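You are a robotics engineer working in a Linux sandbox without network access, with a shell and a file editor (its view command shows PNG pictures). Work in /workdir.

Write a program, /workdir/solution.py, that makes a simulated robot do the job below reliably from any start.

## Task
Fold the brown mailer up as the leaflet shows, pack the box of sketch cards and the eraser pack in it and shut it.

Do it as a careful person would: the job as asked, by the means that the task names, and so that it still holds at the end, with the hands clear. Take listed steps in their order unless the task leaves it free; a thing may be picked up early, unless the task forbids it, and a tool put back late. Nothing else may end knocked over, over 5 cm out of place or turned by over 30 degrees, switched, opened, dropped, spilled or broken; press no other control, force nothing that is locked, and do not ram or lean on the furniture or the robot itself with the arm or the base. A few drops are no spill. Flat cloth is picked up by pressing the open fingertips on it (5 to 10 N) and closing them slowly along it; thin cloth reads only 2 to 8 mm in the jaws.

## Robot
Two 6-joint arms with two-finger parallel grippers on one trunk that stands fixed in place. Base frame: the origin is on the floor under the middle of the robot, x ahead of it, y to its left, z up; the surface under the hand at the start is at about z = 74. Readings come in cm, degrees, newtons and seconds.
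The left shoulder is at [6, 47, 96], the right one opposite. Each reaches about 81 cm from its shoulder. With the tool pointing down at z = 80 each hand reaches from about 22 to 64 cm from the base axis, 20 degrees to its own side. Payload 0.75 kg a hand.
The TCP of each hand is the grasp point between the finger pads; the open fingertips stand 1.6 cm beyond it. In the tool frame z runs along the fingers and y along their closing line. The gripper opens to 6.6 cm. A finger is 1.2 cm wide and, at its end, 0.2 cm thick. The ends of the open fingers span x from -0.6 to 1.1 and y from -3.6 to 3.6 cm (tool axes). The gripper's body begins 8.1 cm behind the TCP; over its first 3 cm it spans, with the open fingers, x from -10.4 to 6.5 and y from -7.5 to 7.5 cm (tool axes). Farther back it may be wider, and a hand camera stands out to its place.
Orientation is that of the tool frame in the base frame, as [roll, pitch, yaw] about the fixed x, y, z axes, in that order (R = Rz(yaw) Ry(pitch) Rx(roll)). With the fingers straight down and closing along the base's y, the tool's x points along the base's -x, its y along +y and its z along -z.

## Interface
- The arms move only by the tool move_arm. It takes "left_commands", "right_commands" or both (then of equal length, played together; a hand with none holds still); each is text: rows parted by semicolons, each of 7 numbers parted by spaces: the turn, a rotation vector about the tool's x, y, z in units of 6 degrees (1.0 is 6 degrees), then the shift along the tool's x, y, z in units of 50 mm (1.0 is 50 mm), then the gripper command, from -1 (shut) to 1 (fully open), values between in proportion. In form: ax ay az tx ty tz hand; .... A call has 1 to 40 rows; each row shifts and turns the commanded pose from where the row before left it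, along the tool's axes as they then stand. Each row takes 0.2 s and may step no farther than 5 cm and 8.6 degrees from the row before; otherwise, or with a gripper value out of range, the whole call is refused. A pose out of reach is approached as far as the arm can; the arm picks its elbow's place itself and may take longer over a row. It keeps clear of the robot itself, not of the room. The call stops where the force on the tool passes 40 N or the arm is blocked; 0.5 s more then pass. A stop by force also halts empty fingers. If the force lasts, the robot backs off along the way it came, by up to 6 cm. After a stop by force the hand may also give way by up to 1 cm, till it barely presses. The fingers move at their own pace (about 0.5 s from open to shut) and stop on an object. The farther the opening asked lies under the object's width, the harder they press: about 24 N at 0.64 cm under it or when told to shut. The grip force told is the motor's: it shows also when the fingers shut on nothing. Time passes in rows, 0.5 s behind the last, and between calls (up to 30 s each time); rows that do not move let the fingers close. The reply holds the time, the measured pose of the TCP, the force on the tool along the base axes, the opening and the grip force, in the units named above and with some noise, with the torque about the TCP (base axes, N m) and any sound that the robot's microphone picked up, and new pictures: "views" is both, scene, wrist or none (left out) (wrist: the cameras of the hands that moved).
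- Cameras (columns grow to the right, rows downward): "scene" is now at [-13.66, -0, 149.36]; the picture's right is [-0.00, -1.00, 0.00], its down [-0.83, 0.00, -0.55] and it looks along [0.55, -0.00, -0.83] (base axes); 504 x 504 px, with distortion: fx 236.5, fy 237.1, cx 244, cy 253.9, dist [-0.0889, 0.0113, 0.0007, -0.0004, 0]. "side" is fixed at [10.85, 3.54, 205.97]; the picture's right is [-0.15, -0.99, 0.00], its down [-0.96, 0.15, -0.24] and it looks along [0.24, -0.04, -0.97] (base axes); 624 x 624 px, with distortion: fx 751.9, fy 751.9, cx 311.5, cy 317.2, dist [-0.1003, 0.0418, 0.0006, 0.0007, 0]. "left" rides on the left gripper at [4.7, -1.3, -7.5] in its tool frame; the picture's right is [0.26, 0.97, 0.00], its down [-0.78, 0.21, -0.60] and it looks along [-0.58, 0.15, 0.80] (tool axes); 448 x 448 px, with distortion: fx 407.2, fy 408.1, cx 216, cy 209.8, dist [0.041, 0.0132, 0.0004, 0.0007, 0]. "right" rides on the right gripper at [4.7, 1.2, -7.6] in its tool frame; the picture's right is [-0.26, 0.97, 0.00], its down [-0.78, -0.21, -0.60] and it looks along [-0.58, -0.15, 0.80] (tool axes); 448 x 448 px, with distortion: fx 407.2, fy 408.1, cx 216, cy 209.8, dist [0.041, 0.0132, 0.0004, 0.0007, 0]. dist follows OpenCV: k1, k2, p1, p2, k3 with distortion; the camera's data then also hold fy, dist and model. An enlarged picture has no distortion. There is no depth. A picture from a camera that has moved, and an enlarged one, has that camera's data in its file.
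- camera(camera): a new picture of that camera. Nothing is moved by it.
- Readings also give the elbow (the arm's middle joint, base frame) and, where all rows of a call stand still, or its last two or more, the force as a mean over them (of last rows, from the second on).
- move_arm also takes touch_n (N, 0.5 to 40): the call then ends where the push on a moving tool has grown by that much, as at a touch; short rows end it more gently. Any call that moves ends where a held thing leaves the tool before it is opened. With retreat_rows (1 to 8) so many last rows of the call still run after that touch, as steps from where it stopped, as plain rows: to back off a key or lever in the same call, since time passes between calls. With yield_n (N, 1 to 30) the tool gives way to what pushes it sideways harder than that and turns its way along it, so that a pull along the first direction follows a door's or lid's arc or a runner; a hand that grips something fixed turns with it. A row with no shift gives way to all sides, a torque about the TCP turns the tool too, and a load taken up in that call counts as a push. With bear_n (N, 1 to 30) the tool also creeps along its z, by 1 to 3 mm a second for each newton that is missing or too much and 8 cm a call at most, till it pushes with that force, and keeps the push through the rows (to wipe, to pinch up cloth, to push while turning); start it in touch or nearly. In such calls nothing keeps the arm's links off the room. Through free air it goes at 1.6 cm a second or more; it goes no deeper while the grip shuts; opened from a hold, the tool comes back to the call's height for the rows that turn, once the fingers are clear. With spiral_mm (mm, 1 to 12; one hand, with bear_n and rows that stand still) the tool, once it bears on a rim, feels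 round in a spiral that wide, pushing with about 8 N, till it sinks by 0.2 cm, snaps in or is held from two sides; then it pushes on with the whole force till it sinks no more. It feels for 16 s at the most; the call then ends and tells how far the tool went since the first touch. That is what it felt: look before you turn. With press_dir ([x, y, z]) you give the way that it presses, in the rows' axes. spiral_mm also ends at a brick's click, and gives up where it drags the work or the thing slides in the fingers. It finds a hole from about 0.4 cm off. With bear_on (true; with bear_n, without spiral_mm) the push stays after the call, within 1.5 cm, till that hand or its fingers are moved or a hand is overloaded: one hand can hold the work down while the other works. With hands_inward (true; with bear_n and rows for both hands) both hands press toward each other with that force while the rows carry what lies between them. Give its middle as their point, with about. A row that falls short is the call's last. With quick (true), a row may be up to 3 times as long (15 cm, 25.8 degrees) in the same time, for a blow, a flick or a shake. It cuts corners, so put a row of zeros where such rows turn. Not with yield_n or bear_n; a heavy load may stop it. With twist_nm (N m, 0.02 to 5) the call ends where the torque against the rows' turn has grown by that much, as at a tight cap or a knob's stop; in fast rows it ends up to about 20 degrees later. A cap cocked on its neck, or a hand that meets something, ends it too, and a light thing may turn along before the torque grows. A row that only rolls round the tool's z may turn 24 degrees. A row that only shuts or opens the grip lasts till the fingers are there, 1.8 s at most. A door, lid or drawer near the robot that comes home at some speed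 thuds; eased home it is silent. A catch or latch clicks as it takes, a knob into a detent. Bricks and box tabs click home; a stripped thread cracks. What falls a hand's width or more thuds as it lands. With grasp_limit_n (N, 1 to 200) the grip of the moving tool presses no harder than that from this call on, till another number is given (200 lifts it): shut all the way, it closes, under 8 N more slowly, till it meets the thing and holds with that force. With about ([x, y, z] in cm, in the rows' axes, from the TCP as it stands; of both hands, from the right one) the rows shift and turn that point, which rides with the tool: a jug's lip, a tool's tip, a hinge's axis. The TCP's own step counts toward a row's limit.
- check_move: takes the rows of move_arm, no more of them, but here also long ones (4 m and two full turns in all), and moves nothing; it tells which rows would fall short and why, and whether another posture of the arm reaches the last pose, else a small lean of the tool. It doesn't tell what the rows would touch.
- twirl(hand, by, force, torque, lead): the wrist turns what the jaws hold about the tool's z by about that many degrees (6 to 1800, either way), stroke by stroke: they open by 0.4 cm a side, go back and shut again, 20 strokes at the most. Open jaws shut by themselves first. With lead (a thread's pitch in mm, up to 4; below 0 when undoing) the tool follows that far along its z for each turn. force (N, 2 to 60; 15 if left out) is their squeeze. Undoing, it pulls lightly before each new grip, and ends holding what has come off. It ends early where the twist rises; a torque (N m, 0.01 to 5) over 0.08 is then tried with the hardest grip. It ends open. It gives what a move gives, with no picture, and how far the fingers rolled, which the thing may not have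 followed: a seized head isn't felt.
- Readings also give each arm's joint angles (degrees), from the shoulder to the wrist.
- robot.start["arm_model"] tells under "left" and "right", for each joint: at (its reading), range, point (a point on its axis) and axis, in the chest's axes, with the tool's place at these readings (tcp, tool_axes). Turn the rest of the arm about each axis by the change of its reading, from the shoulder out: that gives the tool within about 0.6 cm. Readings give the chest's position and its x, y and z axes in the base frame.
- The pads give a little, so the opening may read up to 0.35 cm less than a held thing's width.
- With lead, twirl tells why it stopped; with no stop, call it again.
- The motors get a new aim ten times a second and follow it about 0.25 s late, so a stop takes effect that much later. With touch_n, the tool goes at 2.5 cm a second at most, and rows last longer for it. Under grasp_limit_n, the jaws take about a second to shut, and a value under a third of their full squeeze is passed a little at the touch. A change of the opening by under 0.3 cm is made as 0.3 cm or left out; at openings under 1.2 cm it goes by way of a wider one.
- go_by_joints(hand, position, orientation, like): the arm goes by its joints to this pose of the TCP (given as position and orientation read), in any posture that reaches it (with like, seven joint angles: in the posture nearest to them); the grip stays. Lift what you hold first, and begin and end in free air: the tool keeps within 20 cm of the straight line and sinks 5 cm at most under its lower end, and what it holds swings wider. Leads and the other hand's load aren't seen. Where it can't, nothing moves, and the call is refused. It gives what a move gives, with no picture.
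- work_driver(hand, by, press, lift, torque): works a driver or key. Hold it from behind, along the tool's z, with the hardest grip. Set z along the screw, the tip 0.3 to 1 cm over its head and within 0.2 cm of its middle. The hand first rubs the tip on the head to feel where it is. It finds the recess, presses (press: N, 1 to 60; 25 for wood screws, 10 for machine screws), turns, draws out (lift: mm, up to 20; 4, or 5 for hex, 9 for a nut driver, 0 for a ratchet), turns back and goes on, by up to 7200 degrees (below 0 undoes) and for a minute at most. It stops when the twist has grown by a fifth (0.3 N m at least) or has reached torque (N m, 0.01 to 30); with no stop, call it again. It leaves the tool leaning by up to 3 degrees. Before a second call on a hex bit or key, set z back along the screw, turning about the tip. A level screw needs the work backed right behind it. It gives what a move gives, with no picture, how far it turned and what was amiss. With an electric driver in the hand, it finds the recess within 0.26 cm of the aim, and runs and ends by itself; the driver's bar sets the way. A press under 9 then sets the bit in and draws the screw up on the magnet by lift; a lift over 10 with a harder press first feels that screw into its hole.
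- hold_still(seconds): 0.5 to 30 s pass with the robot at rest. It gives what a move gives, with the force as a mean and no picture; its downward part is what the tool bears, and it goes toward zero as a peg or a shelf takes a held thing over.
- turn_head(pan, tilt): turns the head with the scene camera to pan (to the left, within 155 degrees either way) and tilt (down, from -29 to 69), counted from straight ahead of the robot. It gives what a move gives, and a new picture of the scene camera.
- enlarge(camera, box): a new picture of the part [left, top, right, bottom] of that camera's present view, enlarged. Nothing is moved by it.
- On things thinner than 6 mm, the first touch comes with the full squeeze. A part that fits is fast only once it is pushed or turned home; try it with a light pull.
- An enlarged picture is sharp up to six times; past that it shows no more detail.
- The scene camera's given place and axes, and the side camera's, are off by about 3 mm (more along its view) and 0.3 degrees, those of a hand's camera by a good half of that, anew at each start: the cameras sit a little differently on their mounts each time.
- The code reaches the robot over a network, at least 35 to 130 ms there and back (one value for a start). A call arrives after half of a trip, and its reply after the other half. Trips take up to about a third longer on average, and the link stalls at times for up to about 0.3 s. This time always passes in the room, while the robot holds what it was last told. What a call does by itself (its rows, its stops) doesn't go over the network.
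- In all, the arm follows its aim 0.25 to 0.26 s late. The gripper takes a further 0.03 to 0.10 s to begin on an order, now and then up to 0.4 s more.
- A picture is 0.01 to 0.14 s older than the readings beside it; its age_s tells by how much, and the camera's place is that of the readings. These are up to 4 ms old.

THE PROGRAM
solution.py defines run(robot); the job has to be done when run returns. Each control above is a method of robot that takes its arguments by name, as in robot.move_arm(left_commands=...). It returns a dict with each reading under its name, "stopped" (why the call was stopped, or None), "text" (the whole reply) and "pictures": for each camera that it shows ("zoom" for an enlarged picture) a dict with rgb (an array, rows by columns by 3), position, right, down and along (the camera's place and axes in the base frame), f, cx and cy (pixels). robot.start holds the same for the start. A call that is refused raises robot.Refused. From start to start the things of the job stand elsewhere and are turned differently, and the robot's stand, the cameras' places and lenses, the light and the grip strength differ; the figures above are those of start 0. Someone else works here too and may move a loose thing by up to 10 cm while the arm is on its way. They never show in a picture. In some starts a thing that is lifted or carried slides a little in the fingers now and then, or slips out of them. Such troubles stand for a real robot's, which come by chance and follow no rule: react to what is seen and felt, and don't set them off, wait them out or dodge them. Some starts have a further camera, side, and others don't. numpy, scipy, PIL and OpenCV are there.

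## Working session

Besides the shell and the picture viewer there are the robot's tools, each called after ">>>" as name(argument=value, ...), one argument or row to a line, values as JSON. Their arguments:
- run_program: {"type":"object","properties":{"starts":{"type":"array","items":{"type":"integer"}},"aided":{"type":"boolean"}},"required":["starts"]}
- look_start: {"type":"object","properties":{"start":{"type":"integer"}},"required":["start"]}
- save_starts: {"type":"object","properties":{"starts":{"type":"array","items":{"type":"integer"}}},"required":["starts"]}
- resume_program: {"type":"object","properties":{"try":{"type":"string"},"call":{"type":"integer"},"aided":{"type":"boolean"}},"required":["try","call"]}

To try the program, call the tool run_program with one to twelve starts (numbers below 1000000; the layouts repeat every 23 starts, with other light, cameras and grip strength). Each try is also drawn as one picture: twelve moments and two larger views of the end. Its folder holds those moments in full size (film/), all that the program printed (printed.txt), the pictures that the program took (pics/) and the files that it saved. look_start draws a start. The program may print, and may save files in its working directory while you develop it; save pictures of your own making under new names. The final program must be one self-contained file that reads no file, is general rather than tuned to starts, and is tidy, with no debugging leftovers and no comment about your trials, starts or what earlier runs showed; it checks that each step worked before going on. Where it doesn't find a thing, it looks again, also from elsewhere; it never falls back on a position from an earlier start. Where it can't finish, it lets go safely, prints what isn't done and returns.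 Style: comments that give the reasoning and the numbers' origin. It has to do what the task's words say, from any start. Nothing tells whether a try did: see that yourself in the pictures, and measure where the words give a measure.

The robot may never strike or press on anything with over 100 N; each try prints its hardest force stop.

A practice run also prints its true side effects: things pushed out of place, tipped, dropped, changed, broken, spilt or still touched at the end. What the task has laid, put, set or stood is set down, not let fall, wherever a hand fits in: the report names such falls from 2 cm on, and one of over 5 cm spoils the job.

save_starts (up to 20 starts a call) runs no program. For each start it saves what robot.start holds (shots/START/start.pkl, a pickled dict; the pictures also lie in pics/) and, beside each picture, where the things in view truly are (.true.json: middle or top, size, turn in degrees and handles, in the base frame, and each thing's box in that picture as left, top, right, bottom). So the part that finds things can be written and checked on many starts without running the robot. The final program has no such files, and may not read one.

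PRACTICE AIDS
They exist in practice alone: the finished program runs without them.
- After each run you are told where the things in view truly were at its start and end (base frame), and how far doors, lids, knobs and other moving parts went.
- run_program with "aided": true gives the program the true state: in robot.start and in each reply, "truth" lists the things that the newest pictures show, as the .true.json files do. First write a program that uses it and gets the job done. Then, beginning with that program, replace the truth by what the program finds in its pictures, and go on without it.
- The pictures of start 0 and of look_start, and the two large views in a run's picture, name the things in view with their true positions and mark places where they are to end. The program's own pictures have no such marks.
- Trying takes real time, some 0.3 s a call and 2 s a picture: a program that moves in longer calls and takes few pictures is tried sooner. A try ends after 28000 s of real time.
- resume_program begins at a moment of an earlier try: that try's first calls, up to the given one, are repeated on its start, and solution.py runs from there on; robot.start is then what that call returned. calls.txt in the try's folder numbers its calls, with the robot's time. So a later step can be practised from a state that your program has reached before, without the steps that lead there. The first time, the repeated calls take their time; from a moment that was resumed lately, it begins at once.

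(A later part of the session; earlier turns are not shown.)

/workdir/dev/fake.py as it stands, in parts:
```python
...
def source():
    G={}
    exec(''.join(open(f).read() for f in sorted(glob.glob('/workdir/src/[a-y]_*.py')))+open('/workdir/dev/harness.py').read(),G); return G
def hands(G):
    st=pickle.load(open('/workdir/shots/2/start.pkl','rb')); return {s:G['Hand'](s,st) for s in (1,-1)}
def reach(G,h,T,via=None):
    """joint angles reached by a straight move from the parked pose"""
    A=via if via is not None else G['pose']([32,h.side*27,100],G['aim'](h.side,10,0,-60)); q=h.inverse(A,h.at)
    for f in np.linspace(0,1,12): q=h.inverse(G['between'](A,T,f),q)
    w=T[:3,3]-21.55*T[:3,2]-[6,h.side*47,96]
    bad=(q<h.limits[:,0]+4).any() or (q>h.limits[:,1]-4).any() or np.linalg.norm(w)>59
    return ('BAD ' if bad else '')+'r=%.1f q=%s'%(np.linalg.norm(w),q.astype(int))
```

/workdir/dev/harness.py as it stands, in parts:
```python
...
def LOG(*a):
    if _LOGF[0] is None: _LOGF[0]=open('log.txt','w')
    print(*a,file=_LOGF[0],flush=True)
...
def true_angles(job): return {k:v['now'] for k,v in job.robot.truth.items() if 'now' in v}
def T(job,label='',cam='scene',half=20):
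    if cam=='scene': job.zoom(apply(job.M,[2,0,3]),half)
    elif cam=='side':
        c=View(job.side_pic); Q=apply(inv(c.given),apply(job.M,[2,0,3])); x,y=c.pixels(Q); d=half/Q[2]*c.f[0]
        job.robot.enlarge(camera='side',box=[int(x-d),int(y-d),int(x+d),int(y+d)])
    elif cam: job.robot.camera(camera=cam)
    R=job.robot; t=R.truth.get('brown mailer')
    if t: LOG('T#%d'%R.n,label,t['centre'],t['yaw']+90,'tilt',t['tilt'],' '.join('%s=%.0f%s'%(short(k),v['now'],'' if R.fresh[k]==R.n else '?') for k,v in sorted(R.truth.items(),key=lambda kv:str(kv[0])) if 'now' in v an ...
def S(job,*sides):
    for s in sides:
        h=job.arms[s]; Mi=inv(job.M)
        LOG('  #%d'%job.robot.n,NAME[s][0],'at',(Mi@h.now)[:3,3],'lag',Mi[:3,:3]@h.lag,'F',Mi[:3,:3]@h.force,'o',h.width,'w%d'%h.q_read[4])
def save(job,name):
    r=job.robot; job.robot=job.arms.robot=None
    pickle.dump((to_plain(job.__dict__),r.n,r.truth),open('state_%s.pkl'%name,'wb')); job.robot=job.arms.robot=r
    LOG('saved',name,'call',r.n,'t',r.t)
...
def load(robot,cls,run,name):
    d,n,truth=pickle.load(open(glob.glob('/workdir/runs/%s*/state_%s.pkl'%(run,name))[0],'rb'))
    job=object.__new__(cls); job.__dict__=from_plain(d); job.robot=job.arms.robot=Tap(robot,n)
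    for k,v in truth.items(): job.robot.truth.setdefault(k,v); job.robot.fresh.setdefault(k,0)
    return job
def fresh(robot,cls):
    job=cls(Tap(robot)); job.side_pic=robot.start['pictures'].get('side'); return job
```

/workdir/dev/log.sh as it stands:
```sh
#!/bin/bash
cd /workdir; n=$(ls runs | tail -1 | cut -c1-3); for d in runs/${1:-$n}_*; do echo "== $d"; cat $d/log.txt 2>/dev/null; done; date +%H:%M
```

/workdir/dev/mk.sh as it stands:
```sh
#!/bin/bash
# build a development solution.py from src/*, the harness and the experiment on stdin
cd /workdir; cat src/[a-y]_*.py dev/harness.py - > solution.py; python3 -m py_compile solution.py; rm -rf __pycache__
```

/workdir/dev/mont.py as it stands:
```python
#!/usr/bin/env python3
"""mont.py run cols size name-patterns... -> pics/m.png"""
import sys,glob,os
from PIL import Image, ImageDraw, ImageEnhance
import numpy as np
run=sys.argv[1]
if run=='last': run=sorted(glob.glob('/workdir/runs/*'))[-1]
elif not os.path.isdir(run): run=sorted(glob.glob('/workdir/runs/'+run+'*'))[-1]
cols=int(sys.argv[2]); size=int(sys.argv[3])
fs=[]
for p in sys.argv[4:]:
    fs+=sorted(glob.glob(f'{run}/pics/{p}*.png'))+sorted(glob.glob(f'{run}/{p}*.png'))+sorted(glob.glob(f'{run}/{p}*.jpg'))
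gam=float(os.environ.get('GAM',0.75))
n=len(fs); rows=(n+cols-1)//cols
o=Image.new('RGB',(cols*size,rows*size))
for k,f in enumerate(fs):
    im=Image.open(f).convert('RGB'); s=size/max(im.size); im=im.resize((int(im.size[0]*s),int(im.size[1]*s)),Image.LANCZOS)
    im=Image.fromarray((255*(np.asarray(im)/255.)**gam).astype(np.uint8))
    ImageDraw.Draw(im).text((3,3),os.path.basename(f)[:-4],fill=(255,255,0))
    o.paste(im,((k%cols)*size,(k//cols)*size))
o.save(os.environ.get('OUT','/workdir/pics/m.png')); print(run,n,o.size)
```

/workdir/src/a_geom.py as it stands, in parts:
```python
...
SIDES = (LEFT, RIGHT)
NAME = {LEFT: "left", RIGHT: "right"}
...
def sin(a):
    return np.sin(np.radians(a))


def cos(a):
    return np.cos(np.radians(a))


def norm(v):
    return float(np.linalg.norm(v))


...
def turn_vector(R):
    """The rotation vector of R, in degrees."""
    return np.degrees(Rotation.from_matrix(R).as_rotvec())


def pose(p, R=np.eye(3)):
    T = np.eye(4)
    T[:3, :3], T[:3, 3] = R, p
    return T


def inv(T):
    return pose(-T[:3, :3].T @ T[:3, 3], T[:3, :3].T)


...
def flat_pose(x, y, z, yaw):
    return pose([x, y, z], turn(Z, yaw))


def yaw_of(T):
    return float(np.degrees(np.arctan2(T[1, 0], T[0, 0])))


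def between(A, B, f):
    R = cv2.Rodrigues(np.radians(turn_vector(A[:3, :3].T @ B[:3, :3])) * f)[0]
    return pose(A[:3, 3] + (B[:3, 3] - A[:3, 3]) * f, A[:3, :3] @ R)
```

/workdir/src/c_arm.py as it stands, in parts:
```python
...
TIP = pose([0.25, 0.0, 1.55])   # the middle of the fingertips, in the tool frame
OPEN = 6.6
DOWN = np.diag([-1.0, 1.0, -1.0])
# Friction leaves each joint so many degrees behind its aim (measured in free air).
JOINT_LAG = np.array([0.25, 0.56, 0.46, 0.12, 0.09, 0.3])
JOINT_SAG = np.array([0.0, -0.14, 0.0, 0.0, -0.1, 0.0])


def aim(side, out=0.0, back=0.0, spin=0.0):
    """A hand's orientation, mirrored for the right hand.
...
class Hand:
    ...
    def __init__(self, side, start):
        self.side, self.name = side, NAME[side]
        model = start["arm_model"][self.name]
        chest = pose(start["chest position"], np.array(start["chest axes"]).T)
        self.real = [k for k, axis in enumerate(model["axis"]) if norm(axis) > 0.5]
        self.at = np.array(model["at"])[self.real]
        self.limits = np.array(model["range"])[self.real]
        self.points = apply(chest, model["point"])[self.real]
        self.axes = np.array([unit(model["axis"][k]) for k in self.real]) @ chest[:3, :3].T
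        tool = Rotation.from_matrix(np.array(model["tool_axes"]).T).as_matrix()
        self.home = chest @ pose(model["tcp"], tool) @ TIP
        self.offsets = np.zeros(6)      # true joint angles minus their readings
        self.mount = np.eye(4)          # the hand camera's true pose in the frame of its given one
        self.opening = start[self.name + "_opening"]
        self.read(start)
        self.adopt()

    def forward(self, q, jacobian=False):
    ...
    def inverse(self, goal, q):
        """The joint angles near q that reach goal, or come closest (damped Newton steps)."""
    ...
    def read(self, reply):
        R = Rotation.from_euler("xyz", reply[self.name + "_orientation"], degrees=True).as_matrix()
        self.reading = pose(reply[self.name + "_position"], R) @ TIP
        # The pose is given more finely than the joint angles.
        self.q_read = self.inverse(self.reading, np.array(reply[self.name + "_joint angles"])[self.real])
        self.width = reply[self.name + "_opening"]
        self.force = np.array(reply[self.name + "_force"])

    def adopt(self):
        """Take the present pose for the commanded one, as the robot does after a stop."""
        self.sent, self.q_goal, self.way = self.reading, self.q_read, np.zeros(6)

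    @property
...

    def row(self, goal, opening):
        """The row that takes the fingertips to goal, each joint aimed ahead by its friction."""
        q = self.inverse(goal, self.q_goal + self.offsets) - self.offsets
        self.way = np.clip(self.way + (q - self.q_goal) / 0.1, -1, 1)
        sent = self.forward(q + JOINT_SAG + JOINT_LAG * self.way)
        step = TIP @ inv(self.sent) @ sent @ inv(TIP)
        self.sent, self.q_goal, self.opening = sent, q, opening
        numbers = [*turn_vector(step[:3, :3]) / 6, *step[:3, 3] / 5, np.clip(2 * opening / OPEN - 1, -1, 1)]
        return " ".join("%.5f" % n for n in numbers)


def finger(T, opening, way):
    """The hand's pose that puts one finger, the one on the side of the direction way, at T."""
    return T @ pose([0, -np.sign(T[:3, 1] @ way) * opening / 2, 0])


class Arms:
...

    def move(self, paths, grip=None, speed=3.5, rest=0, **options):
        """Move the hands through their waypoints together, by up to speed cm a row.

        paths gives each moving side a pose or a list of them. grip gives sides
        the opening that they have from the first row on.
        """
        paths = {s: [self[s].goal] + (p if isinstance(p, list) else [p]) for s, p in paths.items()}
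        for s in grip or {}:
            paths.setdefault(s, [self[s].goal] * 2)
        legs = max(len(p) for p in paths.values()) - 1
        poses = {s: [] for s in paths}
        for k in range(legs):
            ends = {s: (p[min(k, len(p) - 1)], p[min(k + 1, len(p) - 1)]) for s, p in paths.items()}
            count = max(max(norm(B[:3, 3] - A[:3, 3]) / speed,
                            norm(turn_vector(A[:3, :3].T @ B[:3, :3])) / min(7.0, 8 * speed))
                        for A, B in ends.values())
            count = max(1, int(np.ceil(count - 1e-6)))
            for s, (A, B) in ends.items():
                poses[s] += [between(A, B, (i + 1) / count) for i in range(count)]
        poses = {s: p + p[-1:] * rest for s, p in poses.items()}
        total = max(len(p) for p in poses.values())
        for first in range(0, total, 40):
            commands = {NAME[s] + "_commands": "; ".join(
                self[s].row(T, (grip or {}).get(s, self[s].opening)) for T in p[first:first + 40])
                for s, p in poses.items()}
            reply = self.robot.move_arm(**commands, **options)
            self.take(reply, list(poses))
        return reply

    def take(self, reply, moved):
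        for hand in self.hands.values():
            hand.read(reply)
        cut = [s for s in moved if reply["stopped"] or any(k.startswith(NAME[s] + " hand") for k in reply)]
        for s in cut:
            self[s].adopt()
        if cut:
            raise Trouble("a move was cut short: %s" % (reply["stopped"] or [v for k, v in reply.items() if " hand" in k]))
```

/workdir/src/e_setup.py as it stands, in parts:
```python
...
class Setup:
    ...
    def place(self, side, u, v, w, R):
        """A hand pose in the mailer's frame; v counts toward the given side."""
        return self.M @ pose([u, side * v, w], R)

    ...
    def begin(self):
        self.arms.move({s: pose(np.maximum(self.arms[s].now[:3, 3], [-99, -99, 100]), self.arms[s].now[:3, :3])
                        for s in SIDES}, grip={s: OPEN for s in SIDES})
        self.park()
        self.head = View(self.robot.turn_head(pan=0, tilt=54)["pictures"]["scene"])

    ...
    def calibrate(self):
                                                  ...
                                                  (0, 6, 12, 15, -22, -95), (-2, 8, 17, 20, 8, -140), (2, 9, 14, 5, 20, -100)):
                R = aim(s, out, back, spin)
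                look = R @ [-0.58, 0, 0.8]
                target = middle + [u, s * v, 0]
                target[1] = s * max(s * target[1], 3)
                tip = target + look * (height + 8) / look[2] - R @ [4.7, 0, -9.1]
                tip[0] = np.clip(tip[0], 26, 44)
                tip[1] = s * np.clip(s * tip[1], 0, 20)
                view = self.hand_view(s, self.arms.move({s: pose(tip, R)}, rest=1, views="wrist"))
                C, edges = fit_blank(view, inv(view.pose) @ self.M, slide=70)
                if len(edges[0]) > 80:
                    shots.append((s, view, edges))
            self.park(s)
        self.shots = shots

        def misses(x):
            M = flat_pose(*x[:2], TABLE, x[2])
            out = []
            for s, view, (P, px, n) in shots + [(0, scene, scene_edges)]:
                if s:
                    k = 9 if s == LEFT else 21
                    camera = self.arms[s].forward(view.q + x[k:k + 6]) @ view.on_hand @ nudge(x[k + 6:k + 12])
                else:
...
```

```bash
cd /workdir; python3 - <<'E'
import re
s=open('src/c_arm.py').read()
s=s.replace('''# Friction leaves each joint so many degrees behind its aim (measured in free air).
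JOINT_LAG = np.array([0.25, 0.56, 0.46, 0.12, 0.09, 0.3])
JOINT_SAG = np.array([0.0, -0.14, 0.0, 0.0, -0.1, 0.0])
''','''# Measured on the arms: friction leaves each joint so many degrees behind its aim,
# the arm's weight puts it off by so many more, and it gives one radian to so many N m.
JOINT_LAG = np.array([0.28, 0.66, 0.45, 0.13, 0.12, 0.35])
JOINT_SAG = np.array([0.0, -0.6, 0.1, 0.0, -0.3, 0.0])
JOINT_STIFFNESS = np.array([65, 230, 220, 20, 95, 8])
''')
s=s.replace('''        self.read(start)
        self.adopt()
''','''        self.sag = JOINT_SAG.copy()
        self.read(start)
        self.adopt()
        self.sent = self.forward(self.q_read + self.sag)
''')
s=s.replace('''        self.sent, self.q_goal, self.way = self.reading, self.q_read, np.zeros(6)
''','''        self.sent, self.q_goal = self.reading, self.q_read
        self.way, self.push = np.zeros(6), np.zeros(3)
''')
s=s.replace('''    def row(self, goal, opening):
        """The row that takes the fingertips to goal, each joint aimed ahead by its friction."""
        q = self.inverse(goal, self.q_goal + self.offsets) - self.offsets
        self.way = np.clip(self.way + (q - self.q_goal) / 0.1, -1, 1)
        sent = self.forward(q + JOINT_SAG + JOINT_LAG * self.way)
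        step = TIP @ inv(self.sent) @ sent @ inv(TIP)
        self.sent, self.q_goal, self.opening = sent, q, opening
''','''    def row(self, goal, opening, push):
        """The row that takes the fingertips to goal and has them push with a force there.

        Each joint is aimed ahead by its friction, its sag and its share of the push.
        """
        q = self.inverse(goal, self.q_goal + self.offsets) - self.offsets
        self.way = np.clip(self.way + (q - self.q_goal) / 0.1, -1, 1)
        torques = push @ self.forward(q + self.offsets, True)[1][:3] / 100
        sent = self.forward(q + self.sag + JOINT_LAG * self.way + np.degrees(torques / JOINT_STIFFNESS))
        step = TIP @ inv(self.sent) @ sent @ inv(TIP)
        self.sent, self.q_goal, self.opening, self.push = sent, q, opening, push
''')
i=s.index('    def move(self'); k=s.index('    def take(')
s=s[:i]+'''    def move(self, paths, grip=None, push=None, speed=3.5, rest=0, free=False, **options):
        """Move the hands through their waypoints together, by up to speed cm a row.

        paths gives each moving side a pose or a list of them. grip gives sides
        the opening that they have from the first row on. push gives sides the
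        force (or one for each waypoint) that they are to exert; it lasts till it
        is changed. After a move that ends free, what is left of the miss is sag.
        """
        def listed(value):
            return value if isinstance(value, list) else [value]

        grip, push = grip or {}, push or {}
        sides = [s for s in SIDES if s in paths or s in grip or s in push]
        ways = {s: [self[s].goal] + listed(paths.get(s, [])) for s in sides}
        forces = {s: [self[s].push] + listed(push.get(s, [])) for s in sides}
        rows = {s: [] for s in sides}
        for k in range(max(2, *(len(p) for p in [*ways.values(), *forces.values()])) - 1):
            ends = {s: [p[min(i, len(p) - 1)] for p in (ways[s], forces[s]) for i in (k, k + 1)] for s in sides}
            count = max(max(norm(B[:3, 3] - A[:3, 3]) / speed, norm(G - F) / 6,
                            norm(turn_vector(A[:3, :3].T @ B[:3, :3])) / min(6.5, 8 * speed))
                        for A, B, F, G in ends.values())
            count = max(1, int(np.ceil(count - 1e-6)))
            for s, (A, B, F, G) in ends.items():
                rows[s] += [(between(A, B, f), F + (G - F) * f) for f in (np.arange(count) + 1) / count]
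        rows = {s: r + r[-1:] * (rest + free) for s, r in rows.items()}
        for first in range(0, len(rows[sides[0]]), 40):
            commands = {NAME[s] + "_commands": "; ".join(
                self[s].row(T, grip.get(s, self[s].opening), F) for T, F in rows[s][first:first + 40]) for s in sides}
            reply = self.robot.move_arm(**commands, **options)
            self.take(reply, sides)
        for s in sides if free else ():
            self[s].sag = self[s].sag + 0.4 * np.clip(self[s].q_goal - self[s].q_read, -0.6, 0.6)
        return reply

'''+s[k:]
open('src/c_arm.py','w').write(s)
s=open('src/e_setup.py').read()
s=s.replace("rest=1, views=\"wrist\"","free=True, views=\"wrist\"").replace("        self.shots = shots\n","")
open('src/e_setup.py','w').write(s)
E
cat > /tmp/r.py <<'E'
import sys; sys.path.insert(0,'dev'); import fake,numpy as np
G=fake.source(); H=fake.hands(G); globals().update({k:v for k,v in G.items() if k[0]!='_' and k not in('T','S')})
M=flat_pose(36.1,1.2,74,-7)
def P(s,u,v,w,R,M=M): return M@pose([u,s*v,w],R)
E
cat /tmp/r.py - > /tmp/r2.py <<'E'
for out in (5,15,30,45,55):
  for spin in (0,-180):
    print(out,spin,[fake.reach(G,H[1],finger(P(1,0,v,w,aim(1,out,0,spin)),6.6,Y)) for v,w in ((20.4,0),(14,9))])
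E
python3 /tmp/r2.py
```

```text
5 0 ['r=42.2 q=[ 39  34 102   6  40  27]', 'r=46.8 q=[46 29 89  4 58 36]']
5 -180 ['r=42.2 q=[  39   33  103    6   40 -151]', 'r=46.8 q=[  46   28   90    4   57 -142]']
15 0 ['r=40.2 q=[ 35  31 107  22  35   9]', 'r=44.5 q=[42 25 96 15 50 26]']
15 -180 ['r=40.2 q=[  35   31  108   23   35 -170]', 'r=44.5 q=[  42   24   97   15   49 -153]']
30 0 ['r=38.0 q=[ 27  31 113  52  36 -22]', 'r=41.3 q=[ 36  22 104  38  44   2]']
30 -180 ['BAD r=38.0 q=[  27   30  114   52   35 -203]', 'BAD r=41.3 q=[  36   21  105   39   43 -177]']
45 0 ['r=36.7 q=[ 20  33 116  72  46 -47]', 'r=38.7 q=[ 29  22 111  63  46 -23]']
45 -180 ['BAD r=36.7 q=[  20   33  117   73   45 -228]', 'BAD r=38.7 q=[  29   22  112   64   46 -204]']
55 0 ['r=36.6 q=[ 15  37 116  80  55 -58]', 'r=37.5 q=[ 25  24 114  77  52 -38]']
55 -180 ['BAD r=36.6 q=[  16   37  117   81   54 -239]', 'BAD r=37.5 q=[  25   24  115   77   52 -219]']
```

```bash
cd /workdir; dev/mk.sh <<'EOF'
def run(robot):
    j=fresh(robot,Setup); j.begin(); j.calibrate(); save(j,'cal'); T(j); LOG(j.M[:3,3],yaw_of(j.M),j.arms[1].sag,j.arms[-1].sag)
    A=j.arms; Mr=j.M[:3,:3]
    RR=aim(-1,35,0,0); R=aim(1,30,0,0)
    F=lambda th,r,dw=0: finger(j.place(1,0,9.3+r*cos(th),.1+r*sin(th)+dw,R),OPEN,Y)
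    rad=lambda th,f: Mr@np.array([0,-cos(th),-sin(th)])*f
    A.move({-1:j.place(-1,0,-2,2,RR),1:F(0,11.6,2)},grip={-1:0},free=True); S(j,1,-1)
    A.move({-1:j.place(-1,0,-2,.45,RR),1:F(0,11.6,-.05)},speed=.7)
    A.move({},push={-1:-12*Z}); S(j,1,-1); T(j)
    A.move({1:F(0,11.05,-.05)},push={1:rad(0,4)},speed=.3); S(j,1)
    last=0
    for th in (4,8,14,24,40):
        A.move({1:[F(a,11.05) for a in np.linspace(last,th,3)[1:]]},push={1:rad(th,4)},speed=.4,views='wrist'); S(j,1); T(j,th); last=th
    A.move({1:F(40,13)},push={1:0*Z},speed=.5); T(j,'free'); save(j,'a')
EOF
```

```text
(no output)
```

>>> run_program(
  starts=[2],
  aided=true,
)

```text
start 2: the program ran to its end; ended at 59 s after 37 calls; force stops 0; side effects: mailer is still touched; picture: runs/014_start2/film.png
truly, at the start (base frame, cm): brown mailer middle [36.1, 1.2, 74.1], turned -97.0 degrees; box of sketch cards middle [46.7, -21.0, 74.9], turned 114.0 degrees; brown mailer inside top [36.5, 1.1, 74.3], turned -97.0 degrees; eraser pack middle [49.8, 29.0, 74.9], turned 160.0 degrees; brown mailer right wall top middle [34.3, -13.7, 74.1], turned to 0.0 degrees (shut 90.0, open 0.0); brown mailer right outer wall middle [34.7, -10.7, 74.1], turned to -0.0 degrees (shut 90.0, open 0.0); brown mailer right inner wall middle [34.0, -16.6, 74.1], turned to 0.0 degrees (shut 90.0, open 0.0); brown mailer right front ear middle [26.3, -9.3, 74.1], turned to -0.0 degrees (shut 90.0, open 0.0); brown mailer right back ear middle [43.1, -11.3, 74.1], turned to 0.0 degrees (shut 90.0, open 0.0); brown mailer left front ear middle [29.1, 13.7, 74.1], turned to -0.0 degrees (shut 90.0, open 0.0); brown mailer left outer wall middle [37.5, 13.1, 74.1], turned to -0.0 degrees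 (shut 90.0, open 0.0); brown mailer left wall top middle [37.9, 16.1, 74.1], turned to 0.0 degrees (shut 90.0, open 0.0); brown mailer front wall middle [27.6, 2.2, 74.1], turned to 0.0 degrees (shut 90.0, open 0.0); brown mailer left inner wall middle [38.2, 19.0, 74.1], turned to 0.0 degrees (shut 90.0, open 0.0); brown mailer back wall middle [44.6, 0.2, 74.1], turned to -0.0 degrees (shut 90.0, open 0.0); brown mailer right lid wing middle [51.9, -10.9, 74.1], turned to 0.0 degrees (shut 90.0, open 0.0)
truly, at the end (base frame, cm): brown mailer middle [36.1, 1.1, 74.1], turned -97.0 degrees; box of sketch cards middle [46.7, -21.0, 74.9], turned 114.0 degrees; brown mailer inside top [36.5, 1.1, 74.3], turned -97.0 degrees; brown mailer back wall middle [44.6, 0.0, 74.1], turned to 0.0 degrees (shut 90.0, open 0.0); brown mailer front wall middle [27.7, 2.2, 74.2], turned to 0.0 degrees (shut 90.0, open 0.0); brown mailer left outer wall middle [37.6, 13.0, 74.2], turned to 0.3 degrees (shut 90.0, open 0.0); brown mailer left inner wall middle [38.3, 18.9, 74.3], turned to 1.0 degrees (shut 90.0, open 0.0); brown mailer left wall top middle [38.0, 16.0, 74.2], turned to 0.8 degrees (shut 90.0, open 0.0); brown mailer right outer wall middle [34.6, -10.8, 74.2], turned to 0.0 degrees (shut 90.0, open 0.0); brown mailer left back ear middle [45.9, 11.6, 74.2], turned to 0.0 degrees (shut 90.0, open 0.0); brown mailer left front ear middle [29.2, 13.6, 74.2], turned to 0.0 degrees (shut 90.0, open 0.0); brown mailer right back ear middle [43.0, -11.4, 74.2], turned to 0.0 degrees (shut 90.0, open 0.0); brown mailer right front ear middle [26.3, -9.4, 74.2], turned to 0.0 degrees (shut 90.0, open 0.0); brown mailer right wall top middle [34.3, -13.8, 74.2], turned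 to -0.0 degrees (shut 90.0, open 0.0); brown mailer lid middle [52.9, -1.0, 74.1], turned to -0.0 degrees (shut 90.0, open 0.0); brown mailer right inner wall middle [33.9, -16.7, 74.2], turned to -0.0 degrees (shut 90.0, open 0.0)
truly, parts that move: brown mailer right wall top turns from 90 (shut) to 0 (open) degrees: 0 at the start, 0 to 0 on the way, -0 at the end; brown mailer right outer wall turns from 90 (shut) to 0 (open) degrees: -0 at the start, -0 to -0 on the way, 0 at the end; brown mailer right inner wall turns from 90 (shut) to 0 (open) degrees: 0 at the start, 0 to 0 on the way, -0 at the end; brown mailer right front ear turns from 90 (shut) to 0 (open) degrees: -0 at the start, -0 to -0 on the way, 0 at the end; brown mailer right back ear turns from 90 (shut) to 0 (open) degrees: 0 at the start, 0 to 0 on the way, 0 at the end; brown mailer left front ear turns from 90 (shut) to 0 (open) degrees: -0 at the start, -0 to -0 on the way, 0 at the end; brown mailer left outer wall turns from 90 (shut) to 0 (open) degrees: -0 at the start, -0 to 2.2 on the way, 0.3 at the end; brown mailer left wall top turns from 90 (shut) to 0 (open) degrees: 0 at the start, 0 to 2.4 on the way, 0.8 at the end
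cal 12 [35.4   1.2  -7.22] [-0.22  0.62  0.2  -0.2  -0.11  0.26] [ 0.35  0.14  0.04 -0.8   1.38 -1.36 -0.02 -0.04  0.55 -0.06 -0.11 -0.06] [-0.16  0.18 -0.21  0.57  2.71 -3.29 -0.02 -0.14  0.41 -0.05  0.17  0.1 ] 0.29635380884869006
```

```bash
cd /workdir; dev/log.sh
```

```text
== runs/014_start2
saved cal call 19 t 41.0
T#20  [36.1, 1.2, 74.1] -7.0 tilt 0 
[35.4  1.2 74. ] -7.215906508524028 [ 0.05 -0.76  0.01  0.08 -0.36  0.16] [ 0.01 -0.61 -0.1  -0.08 -0.32  0.02]
  #21 l at [ 0.11 18.12  3.77] lag [-0.11 -0.08 -0.02] F [-3.42  0.78  1.6 ] o 6.6 w36
  #21 r at [-0.08  1.84  1.88] lag [0.08 0.16 0.12] F [-1.93 -4.68  1.6 ] o 0.0 w20
  #23 l at [ 0.1  18.1   1.74] lag [-0.1  -0.06 -0.04] F [-3.56  1.87  3.  ] o 6.6 w34
  #23 r at [-0.1   1.98  0.19] lag [0.1  0.02 0.26] F [-1.39 -2.59 12.9 ] o 0.0 w19
T#24  [36.1, 1.2, 74.1] -7.0 tilt 0 
  #25 l at [ 0.05 17.5   1.77] lag [-0.05 -0.01 -0.07] F [-4.83 10.27  3.6 ] o 6.6 w34
  #26 l at [ 0.2  17.43  2.58] lag [-0.2   0.03 -0.06] F [ 2.67  5.98 -3.  ] o 6.6 w35
T#27 4 [36.1, 1.1, 74.1] -7.0 tilt 0 Inl=2 Oul=2 Rml=2
  #28 l at [-0.46 16.25  3.59] lag [ 0.46  1.14 -0.3 ] F [ 0.03 -1.   -2.6 ] o 6.6 w36
T#29 8 [36.1, 1.1, 74.1] -7.0 tilt 0 Inl=1 Rml=1
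  #30 l at [-0.43 16.21  4.58] lag [ 0.43  0.96 -0.15] F [-0.01  0.1  -4.1 ] o 6.6 w36
T#31 14 [36.1, 1.1, 74.1] -7.0 tilt 0 Inl=1 Rml=1
  #32 l at [-0.44 15.63  6.43] lag [ 0.44  0.91 -0.18] F [-0.03  1.   -3.4 ] o 6.6 w38
T#33 24 [36.1, 1.1, 74.1] -7.0 tilt 0 Inl=1 Rml=1
  #34 l at [-0.55 14.2   8.76] lag [0.55 0.71 0.09] F [-0.06 -0.31 -3.2 ] o 6.6 w40
T#35 40 [36.1, 1.1, 74.1] -7.0 tilt 0 Inl=1 Rml=1
T#37 free [36.1, 1.1, 74.1] -7.0 tilt 0 Inl=1 Rml=1
saved a call 37 t 58.5
03:34
```

```bash
cd /workdir; ls runs/014*/pics | tr '\n' ' '; python3 dev/mont.py last 3 448 026 028 027
```

```text
000_left.json 000_left.png 000_right.json 000_right.png 000_scene.json 000_scene.png 000_side.json 000_side.png 003_scene.json 003_scene.png 004_zoom.json 004_zoom.png 005_zoom.json 005_zoom.png 006_left.json 006_left.png 007_left.json 007_left.png 009_left.json 009_left.png 010_left.json 010_left.png 011_left.json 011_left.png 013_left.json 013_left.png 015_right.json 015_right.png 017_right.json 017_right.png 018_right.json 018_right.png 019_right.json 019_right.png 021_right.json 021_right.png 022_right.json 022_right.png 025_zoom.json 025_zoom.png 030_zoom.json 030_zoom.png 032_left.json 032_left.png 033_zoom.json 033_zoom.png 034_left.json 034_left.png 036_zoom.json 036_zoom.png 037_left.json 037_left.png 038_zoom.json 038_zoom.png 039_left.json 039_left.png 040_zoom.json 040_zoom.png 041_left.json 041_left.png 043_zoom.json 043_zoom.png 045_zoom.json 045_zoom.png Traceback (most recent call last):
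    fh = fp.fileno()
         ^^^^^^^^^
AttributeError: '_idat' object has no attribute 'fileno'

During handling of the above exception, another exception occurred:

Traceback (most recent call last):
  File "/workdir/dev/mont.py", line 21, in <module>
    o.save(os.environ.get('OUT','/workdir/pics/m.png')); print(run,n,o.size)
    ~~~~~~^^^^^^^^^^^^^^^^^^^^^^^^^^^^^^^^^^^^^^^^^^^^^
ValueError: cannot write empty image
```

```bash
cd /workdir; python3 dev/mont.py last 3 448 032 034 033
```

```text
/workdir/runs/014_start2 3 (1344, 448)
```

View /workdir/pics/m.png

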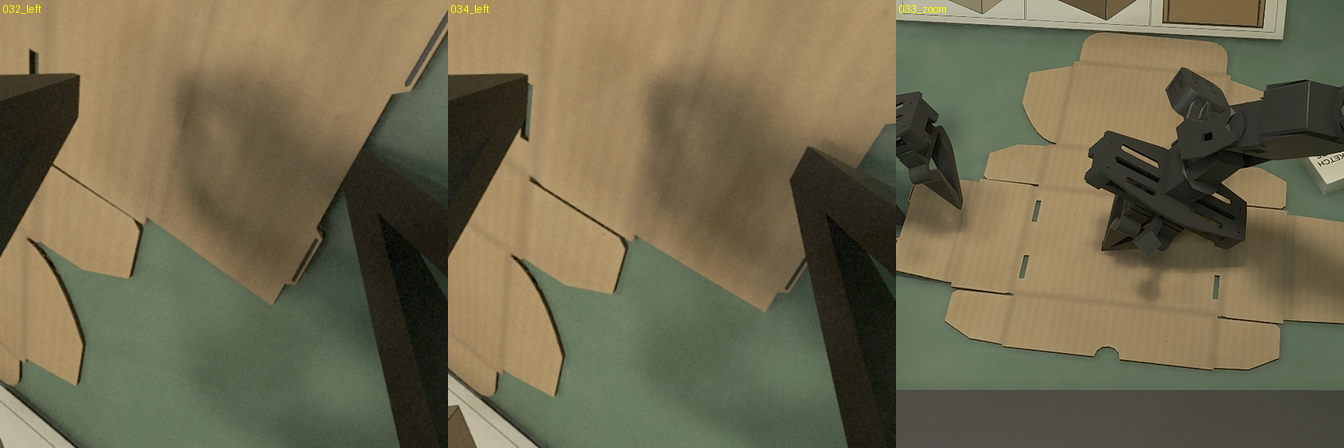

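```bash
cd /workdir; dev/mk.sh <<'EOF'
def run(robot):
    j=load(robot,Setup,'014','cal')
    A=j.arms; Mr=j.M[:3,:3]
    RR=aim(-1,35,0,0)
    rad=lambda th,f: Mr@np.array([0,-cos(th),-sin(th)])*f
    A.move({-1:j.place(-1,0,-2,2,RR)},grip={-1:0},free=True)
    A.move({-1:j.place(-1,0,-2,.45,RR)},speed=.7)
    A.move({},push={-1:-12*Z})
    for lean,f,sp in ((10,2,1.2),(10,4,1.2),(25,2,1.2),(40,2,1.2)):
        R=aim(1,lean,0,0); w0=.2*sin(lean)
        F=lambda th,r,dw=0: finger(j.place(1,0,9.3+r*cos(th),w0+r*sin(th)+dw,R),OPEN,Y)
        A.move({1:F(0,11.6,2)},free=True)
        A.move({1:F(0,11.6,-.15)},speed=.7)
        A.move({1:F(0,11.05,-.15)},push={1:rad(0,f)},speed=.3); S(j,1)
        ths=np.arange(6,37,6)
        A.move({1:[F(a,11.05) for a in ths]},push={1:[rad(a,f) for a in ths]},speed=sp+.1,views='wrist'); S(j,1); T(j,(lean,f))
        A.move({1:F(36,13)},push={1:0*Z},speed=1); T(j,'free')
        if true_angles(j)[('outer',1)]>5: break
    save(j,'a')
EOF
```

```text
(no output)
```

>>> resume_program(
  try="014_start2",
  call=19,
  aided=true,
)

```text
start 2: the program ran to its end; ended at 69 s after 24 calls; force stops 0; side effects: mailer is still touched; picture: runs/015_start2/film.png
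truly, at the start (base frame, cm): brown mailer middle [36.1, 1.2, 74.1], turned -97.0 degrees; box of sketch cards middle [46.7, -21.0, 74.9], turned 114.0 degrees; brown mailer inside top [36.5, 1.1, 74.3], turned -97.0 degrees; eraser pack middle [49.8, 29.0, 74.9], turned 160.0 degrees; brown mailer right wall top middle [34.3, -13.7, 74.1], turned to 0.0 degrees (shut 90.0, open 0.0); brown mailer right outer wall middle [34.7, -10.7, 74.1], turned to -0.0 degrees (shut 90.0, open 0.0); brown mailer right inner wall middle [34.0, -16.6, 74.1], turned to 0.0 degrees (shut 90.0, open 0.0); brown mailer right front ear middle [26.3, -9.3, 74.1], turned to -0.0 degrees (shut 90.0, open 0.0); brown mailer right back ear middle [43.1, -11.3, 74.1], turned to 0.0 degrees (shut 90.0, open 0.0); brown mailer left front ear middle [29.1, 13.7, 74.1], turned to -0.0 degrees (shut 90.0, open 0.0); brown mailer left outer wall middle [37.5, 13.1, 74.1], turned to -0.0 degrees (shut 90.0, open 0.0); brown mailer left wall top middle [37.9, 16.1, 74.1], turned to 0.0 degrees (shut 90.0, open 0.0); brown mailer front wall middle [27.6, 2.2, 74.1], turned to 0.0 degrees (shut 90.0, open 0.0); brown mailer left inner wall middle [38.2, 19.0, 74.1], turned to 0.0 degrees (shut 90.0, open 0.0); brown mailer back wall middle [44.6, 0.2, 74.1], turned to -0.0 degrees (shut 90.0, open 0.0); brown mailer right lid wing middle [51.9, -10.9, 74.1], turned to 0.0 degrees (shut 90.0, open 0.0)
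truly, at the end (base frame, cm): brown mailer middle [36.1, 1.2, 74.1], turned -97.0 degrees; box of sketch cards middle [46.7, -21.0, 74.9], turned 114.0 degrees; brown mailer inside top [36.5, 1.1, 74.3], turned -97.0 degrees; brown mailer back wall middle [44.6, 0.1, 74.2], turned to 0.0 degrees (shut 90.0, open 0.0); brown mailer front wall middle [27.6, 2.2, 74.2], turned to 0.0 degrees (shut 90.0, open 0.0); brown mailer left inner wall middle [38.2, 18.9, 75.1], turned to -0.1 degrees (shut 90.0, open 0.0); brown mailer left wall top middle [37.8, 16.0, 74.8], turned to -0.4 degrees (shut 90.0, open 0.0); brown mailer left outer wall middle [37.5, 13.1, 74.4], turned to 6.2 degrees (shut 90.0, open 0.0); brown mailer right outer wall middle [34.7, -10.8, 74.2], turned to 0.0 degrees (shut 90.0, open 0.0); brown mailer left back ear middle [45.8, 11.7, 74.2], turned to 0.0 degrees (shut 90.0, open 0.0); brown mailer left front ear middle [29.1, 13.7, 74.2], turned to 0.0 degrees (shut 90.0, open 0.0); brown mailer right back ear middle [43.1, -11.3, 74.2], turned to 0.0 degrees (shut 90.0, open 0.0); brown mailer right front ear middle [26.3, -9.4, 74.2], turned to 0.0 degrees (shut 90.0, open 0.0); brown mailer right wall top middle [34.3, -13.7, 74.2], turned to -0.0 degrees (shut 90.0, open 0.0); brown mailer lid middle [52.9, -0.8, 74.2], turned to -0.0 degrees (shut 90.0, open 0.0); brown mailer right inner wall middle [34.0, -16.6, 74.2], turned to -0.0 degrees (shut 90.0, open 0.0)
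truly, parts that move: brown mailer right wall top turns from 90 (shut) to 0 (open) degrees: 0 at the start, 0 to 0 on the way, -0 at the end; brown mailer right outer wall turns from 90 (shut) to 0 (open) degrees: -0 at the start, -0 to -0 on the way, 0 at the end; brown mailer right inner wall turns from 90 (shut) to 0 (open) degrees: 0 at the start, 0 to 0 on the way, -0 at the end; brown mailer right front ear turns from 90 (shut) to 0 (open) degrees: -0 at the start, -0 to -0 on the way, 0 at the end; brown mailer right back ear turns from 90 (shut) to 0 (open) degrees: 0 at the start, 0 to 0 on the way, 0 at the end; brown mailer left front ear turns from 90 (shut) to 0 (open) degrees: -0 at the start, -0 to -0 on the way, 0 at the end; brown mailer left outer wall turns from 90 (shut) to 0 (open) degrees: -0 at the start, -0 to 28 on the way, 6.2 at the end; brown mailer left wall top turns from 90 (shut) to 0 (open) degrees: 0 at the start, -0.4 to 8.9 on the way, -0.4 at the end
```

```bash
cd /workdir; dev/log.sh
```

```text
== runs/015_start2
  #25 l at [ 0.14 17.13  0.62] lag [-0.14 -0.03 -0.16] F [-3.09  6.06  2.6 ] o 6.6 w35
  #26 l at [-0.38 14.51  7.08] lag [0.38 0.48 0.02] F [ 0.73 -0.21 -2.8 ] o 6.6 w45
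T#27 (10, 2) [36.1, 1.2, 74.1] -7.0 tilt 0 
T#29 free [36.1, 1.2, 74.1] -7.0 tilt 0 
  #32 l at [-0.01 17.08  0.6 ] lag [ 0.01  0.02 -0.15] F [-2.1  7.8  3.4] o 6.6 w36
  #33 l at [-0.71 13.97  6.96] lag [0.71 1.02 0.15] F [ 0.45  0.46 -3.1 ] o 6.6 w45
T#34 (10, 4) [36.1, 1.2, 74.1] -7.0 tilt 0 Oul=1
T#36 free [36.1, 1.2, 74.1] -7.0 tilt 0 Oul=1
  #39 l at [ 0.04 17.67  1.46] lag [-0.04 -0.31 -0.13] F [-5.35  5.67  5.8 ] o 6.6 w33
  #40 l at [-0.18 15.24  7.8 ] lag [0.18 0.01 0.17] F [-0.96  2.   -3.7 ] o 6.6 w40
T#41 (25, 2) [36.1, 1.2, 74.1] -7.0 tilt 0 Inl=8 Oul=28 Rml=9
T#43 free [36.1, 1.2, 74.1] -7.0 tilt 0 Oul=6
saved a call 43 t 68.4
03:36
```

```bash
cd /workdir; python3 dev/mont.py last 3 448 '0[2-9]*_left' | cat; ls runs/015*/pics | grep left.png | tr '\n' ' '
```

```text
/workdir/runs/015_start2 3 (1344, 448)
035_left.png 043_left.png 051_left.png 
```

View /workdir/pics/m.png

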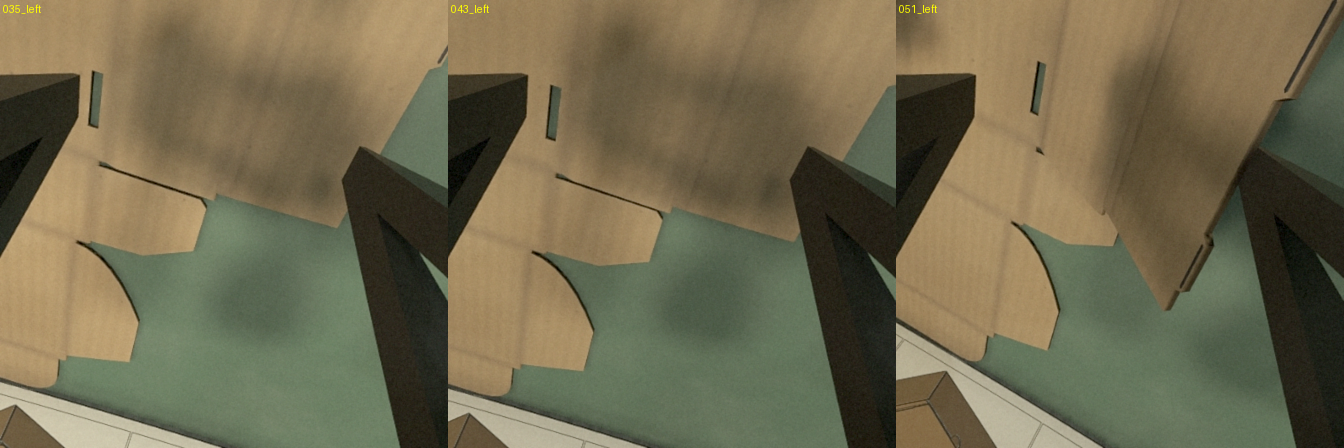

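```bash
cd /workdir; dev/mk.sh <<'EOF'
def run(robot):
    j=load(robot,Setup,'015','a')
    A=j.arms; Mr=j.M[:3,:3]
    RR=aim(-1,40,0,0)
    A.move({-1:j.place(-1,0,-2,2,RR)},push={-1:0*Z})
    A.move({-1:j.place(-1,0,5,2,RR)})
    A.move({-1:j.place(-1,0,5,.45,RR)},speed=.7)
    A.move({},push={-1:-15*Z})
    R=aim(1,50,0,0)
    F=lambda th,r,dw=0: j.place(1,0,9.3+r*cos(th),.125+r*sin(th)+dw,R)
    A.move({1:F(0,13,5)},grip={1:0}); A.move({1:F(0,12,.5)},free=True)
    A.move({1:[F(0,12,.1),F(0,10.2,.1)]},speed=.5); T(j)
    A.move({1:[F(a,9.5) for a in (15,30,45,60)]+[F(60,7),F(55,4.5)]},speed=1); T(j,60)
    for th in (60,90,90,110,130,150):
        A.move({1:[F(a,4.3) for a in np.linspace(max(40,th-60),th-4,5)]},speed=1); T(j,th); S(j,1)
        A.move({1:[F(a,4.3) for a in np.linspace(th-4,max(30,th-60),4)]+([F(30,11)] if th==60 else [])},speed=1); T(j,'free')
        if th==60: A.move({1:F(40,9)}); 
        if th==110: j.robot.hold_still(seconds=20); T(j,'wait')
    j.robot.hold_still(seconds=30); T(j,'wait')
EOF
```

```text
(no output)
```

>>> resume_program(
  try="015_start2",
  call=43,
  aided=true,
)

```text
start 2: the program ran to its end; ended at 162 s after 39 calls; force stops 0; side effects: mailer is still touched; picture: runs/016_start2/film.png
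truly, at the start (base frame, cm): brown mailer middle [36.1, 1.2, 74.1], turned -97.0 degrees; box of sketch cards middle [46.7, -21.0, 74.9], turned 114.0 degrees; brown mailer inside top [36.5, 1.1, 74.3], turned -97.0 degrees; eraser pack middle [49.8, 29.0, 74.9], turned 160.0 degrees; brown mailer right wall top middle [34.3, -13.7, 74.1], turned to 0.0 degrees (shut 90.0, open 0.0); brown mailer right outer wall middle [34.7, -10.7, 74.1], turned to -0.0 degrees (shut 90.0, open 0.0); brown mailer right inner wall middle [34.0, -16.6, 74.1], turned to 0.0 degrees (shut 90.0, open 0.0); brown mailer right front ear middle [26.3, -9.3, 74.1], turned to -0.0 degrees (shut 90.0, open 0.0); brown mailer right back ear middle [43.1, -11.3, 74.1], turned to 0.0 degrees (shut 90.0, open 0.0); brown mailer left front ear middle [29.1, 13.7, 74.1], turned to -0.0 degrees (shut 90.0, open 0.0); brown mailer left outer wall middle [37.5, 13.1, 74.1], turned to -0.0 degrees (shut 90.0, open 0.0); brown mailer left wall top middle [37.9, 16.1, 74.1], turned to 0.0 degrees (shut 90.0, open 0.0); brown mailer front wall middle [27.6, 2.2, 74.1], turned to 0.0 degrees (shut 90.0, open 0.0); brown mailer left inner wall middle [38.2, 19.0, 74.1], turned to 0.0 degrees (shut 90.0, open 0.0); brown mailer back wall middle [44.6, 0.2, 74.1], turned to -0.0 degrees (shut 90.0, open 0.0); brown mailer right lid wing middle [51.9, -10.9, 74.1], turned to 0.0 degrees (shut 90.0, open 0.0)
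truly, at the end (base frame, cm): brown mailer middle [36.0, 0.8, 74.1], turned -97.0 degrees; box of sketch cards middle [46.7, -21.0, 74.9], turned 114.0 degrees; brown mailer inside top [36.4, 0.8, 74.3], turned -97.0 degrees; eraser pack middle [49.8, 29.0, 74.9], turned 160.0 degrees; brown mailer left outer wall middle [37.4, 12.6, 75.0], turned to 19.5 degrees (shut 90.0, open 0.0); brown mailer left wall top middle [37.8, 15.4, 76.0], turned to -0.5 degrees (shut 90.0, open 0.0); brown mailer right outer wall middle [34.5, -11.1, 74.2], turned to 0.0 degrees (shut 90.0, open 0.0); brown mailer left inner wall middle [38.1, 18.1, 77.0], turned to -0.2 degrees (shut 90.0, open 0.0); brown mailer right wall top middle [34.1, -14.0, 74.2], turned to -0.0 degrees (shut 90.0, open 0.0); brown mailer right back ear middle [42.9, -11.7, 74.2], turned to 0.0 degrees (shut 90.0, open 0.0); brown mailer left back ear middle [45.8, 11.3, 74.2], turned to 0.0 degrees (shut 90.0, open 0.0); brown mailer back wall middle [44.5, -0.2, 74.1], turned to 0.0 degrees (shut 90.0, open 0.0); brown mailer left front ear middle [29.1, 13.4, 74.2], turned to 0.0 degrees (shut 90.0, open 0.0); brown mailer right front ear middle [26.2, -9.6, 74.2], turned to 0.0 degrees (shut 90.0, open 0.0); brown mailer front wall middle [27.5, 1.9, 74.2], turned to 0.0 degrees (shut 90.0, open 0.0); brown mailer right inner wall middle [33.8, -17.0, 74.2], turned to -0.0 degrees (shut 90.0, open 0.0)
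truly, parts that move: brown mailer right wall top turns from 90 (shut) to 0 (open) degrees: 0 at the start, 0 to 0 on the way, -0 at the end; brown mailer right outer wall turns from 90 (shut) to 0 (open) degrees: -0 at the start, -0 to -0 on the way, 0 at the end; brown mailer right inner wall turns from 90 (shut) to 0 (open) degrees: 0 at the start, 0 to 0 on the way, -0 at the end; brown mailer right front ear turns from 90 (shut) to 0 (open) degrees: -0 at the start, -0 to -0 on the way, 0 at the end; brown mailer right back ear turns from 90 (shut) to 0 (open) degrees: 0 at the start, 0 to 0 on the way, 0 at the end; brown mailer left front ear turns from 90 (shut) to 0 (open) degrees: -0 at the start, -0 to -0 on the way, 0 at the end; brown mailer left outer wall turns from 90 (shut) to 0 (open) degrees: -0 at the start, -0 to 56 on the way, 19.5 at the end; brown mailer left wall top turns from 90 (shut) to 0 (open) degrees: 0 at the start, -0.5 to 8.9 on the way, -0.5 at the end
```

```bash
cd /workdir; dev/log.sh
```

```text
== runs/016_start2
T#51  [35.9, 0.9, 74.1] -7.0 tilt 0 Oul=6
T#53 60 [35.9, 0.9, 74.1] -7.0 tilt 0 Inl=5 Oul=53 Rml=6
T#55 60 [35.9, 0.9, 74.1] -7.0 tilt 0 Inl=4 Oul=56 Rml=5
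  #55 l at [ 0.06 11.87  3.57] lag [-0.06 -0.17  0.12] F [ 1.13  1.45 -3.7 ] o 0.0 w44
T#57 free [35.9, 0.9, 74.1] -7.0 tilt 0 Inl=1 Oul=26 Rml=1
T#60 90 [35.9, 0.9, 74.1] -7.0 tilt 0 Inl=1 Oul=25 Rml=1
  #60 l at [-0.07  9.77  4.34] lag [ 0.07 -0.17  0.08] F [-3.08  2.03  0.1 ] o 0.0 w43
T#62 free [35.9, 0.9, 74.1] -7.0 tilt 0 Oul=20
T#64 90 [35.9, 0.9, 74.1] -7.0 tilt 0 Oul=20
  #64 l at [-0.11  9.71  4.23] lag [ 0.11 -0.11  0.19] F [-1.66  1.2  -1.  ] o 0.0 w43
T#66 free [35.9, 0.9, 74.1] -7.0 tilt 0 Oul=20
T#68 110 [35.9, 0.9, 74.1] -7.0 tilt 0 Oul=20
  #68 l at [-0.12  8.23  4.15] lag [ 0.12 -0.12  0.11] F [-3.    1.43  2.  ] o 0.0 w42
T#70 free [35.9, 0.9, 74.1] -7.0 tilt 0 Oul=20
T#72 wait [35.9, 0.9, 74.1] -7.0 tilt 0 Oul=20
T#74 130 [36.0, 0.8, 74.1] -7.0 tilt 0 Oul=16
  #74 l at [0.45 7.87 3.27] lag [-0.45 -1.09  0.33] F [-6.27  8.88  4.6 ] o 0.0 w41
T#76 free [36.0, 0.8, 74.1] -7.0 tilt 0 Oul=20
T#78 150 [36.0, 0.8, 74.1] -7.0 tilt 0 Oul=15
  #78 l at [-0.    5.93  2.46] lag [ 0.   -0.19  0.07] F [-2.29  2.94  3.2 ] o 0.0 w40
T#80 free [36.0, 0.8, 74.1] -7.0 tilt 0 Oul=20
T#82 wait [36.0, 0.8, 74.1] -7.0 tilt 0 Oul=20
03:39
```

```bash
cd /workdir; python3 - <<'E'
s=open('solution.py').read()
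i=s.index("    for th in (60,90,90,110,130,150):")
s=s[:i]+'''    for th in (90,110,130,150,170):
        A.move({1:[F(a,4.3) for a in np.linspace(th-50,th-4,5)]},speed=1); T(j,th); S(j,1)
        A.move({1:[F(a,4.3) for a in np.linspace(th-4,th-55,4)]},speed=1); T(j,'free')
        if th==110: j.robot.hold_still(seconds=20); T(j,'wait')
    j.robot.hold_still(seconds=30); T(j,'wait')
'''
open('solution.py','w').write(s)
E
```

```text
(no output)
```

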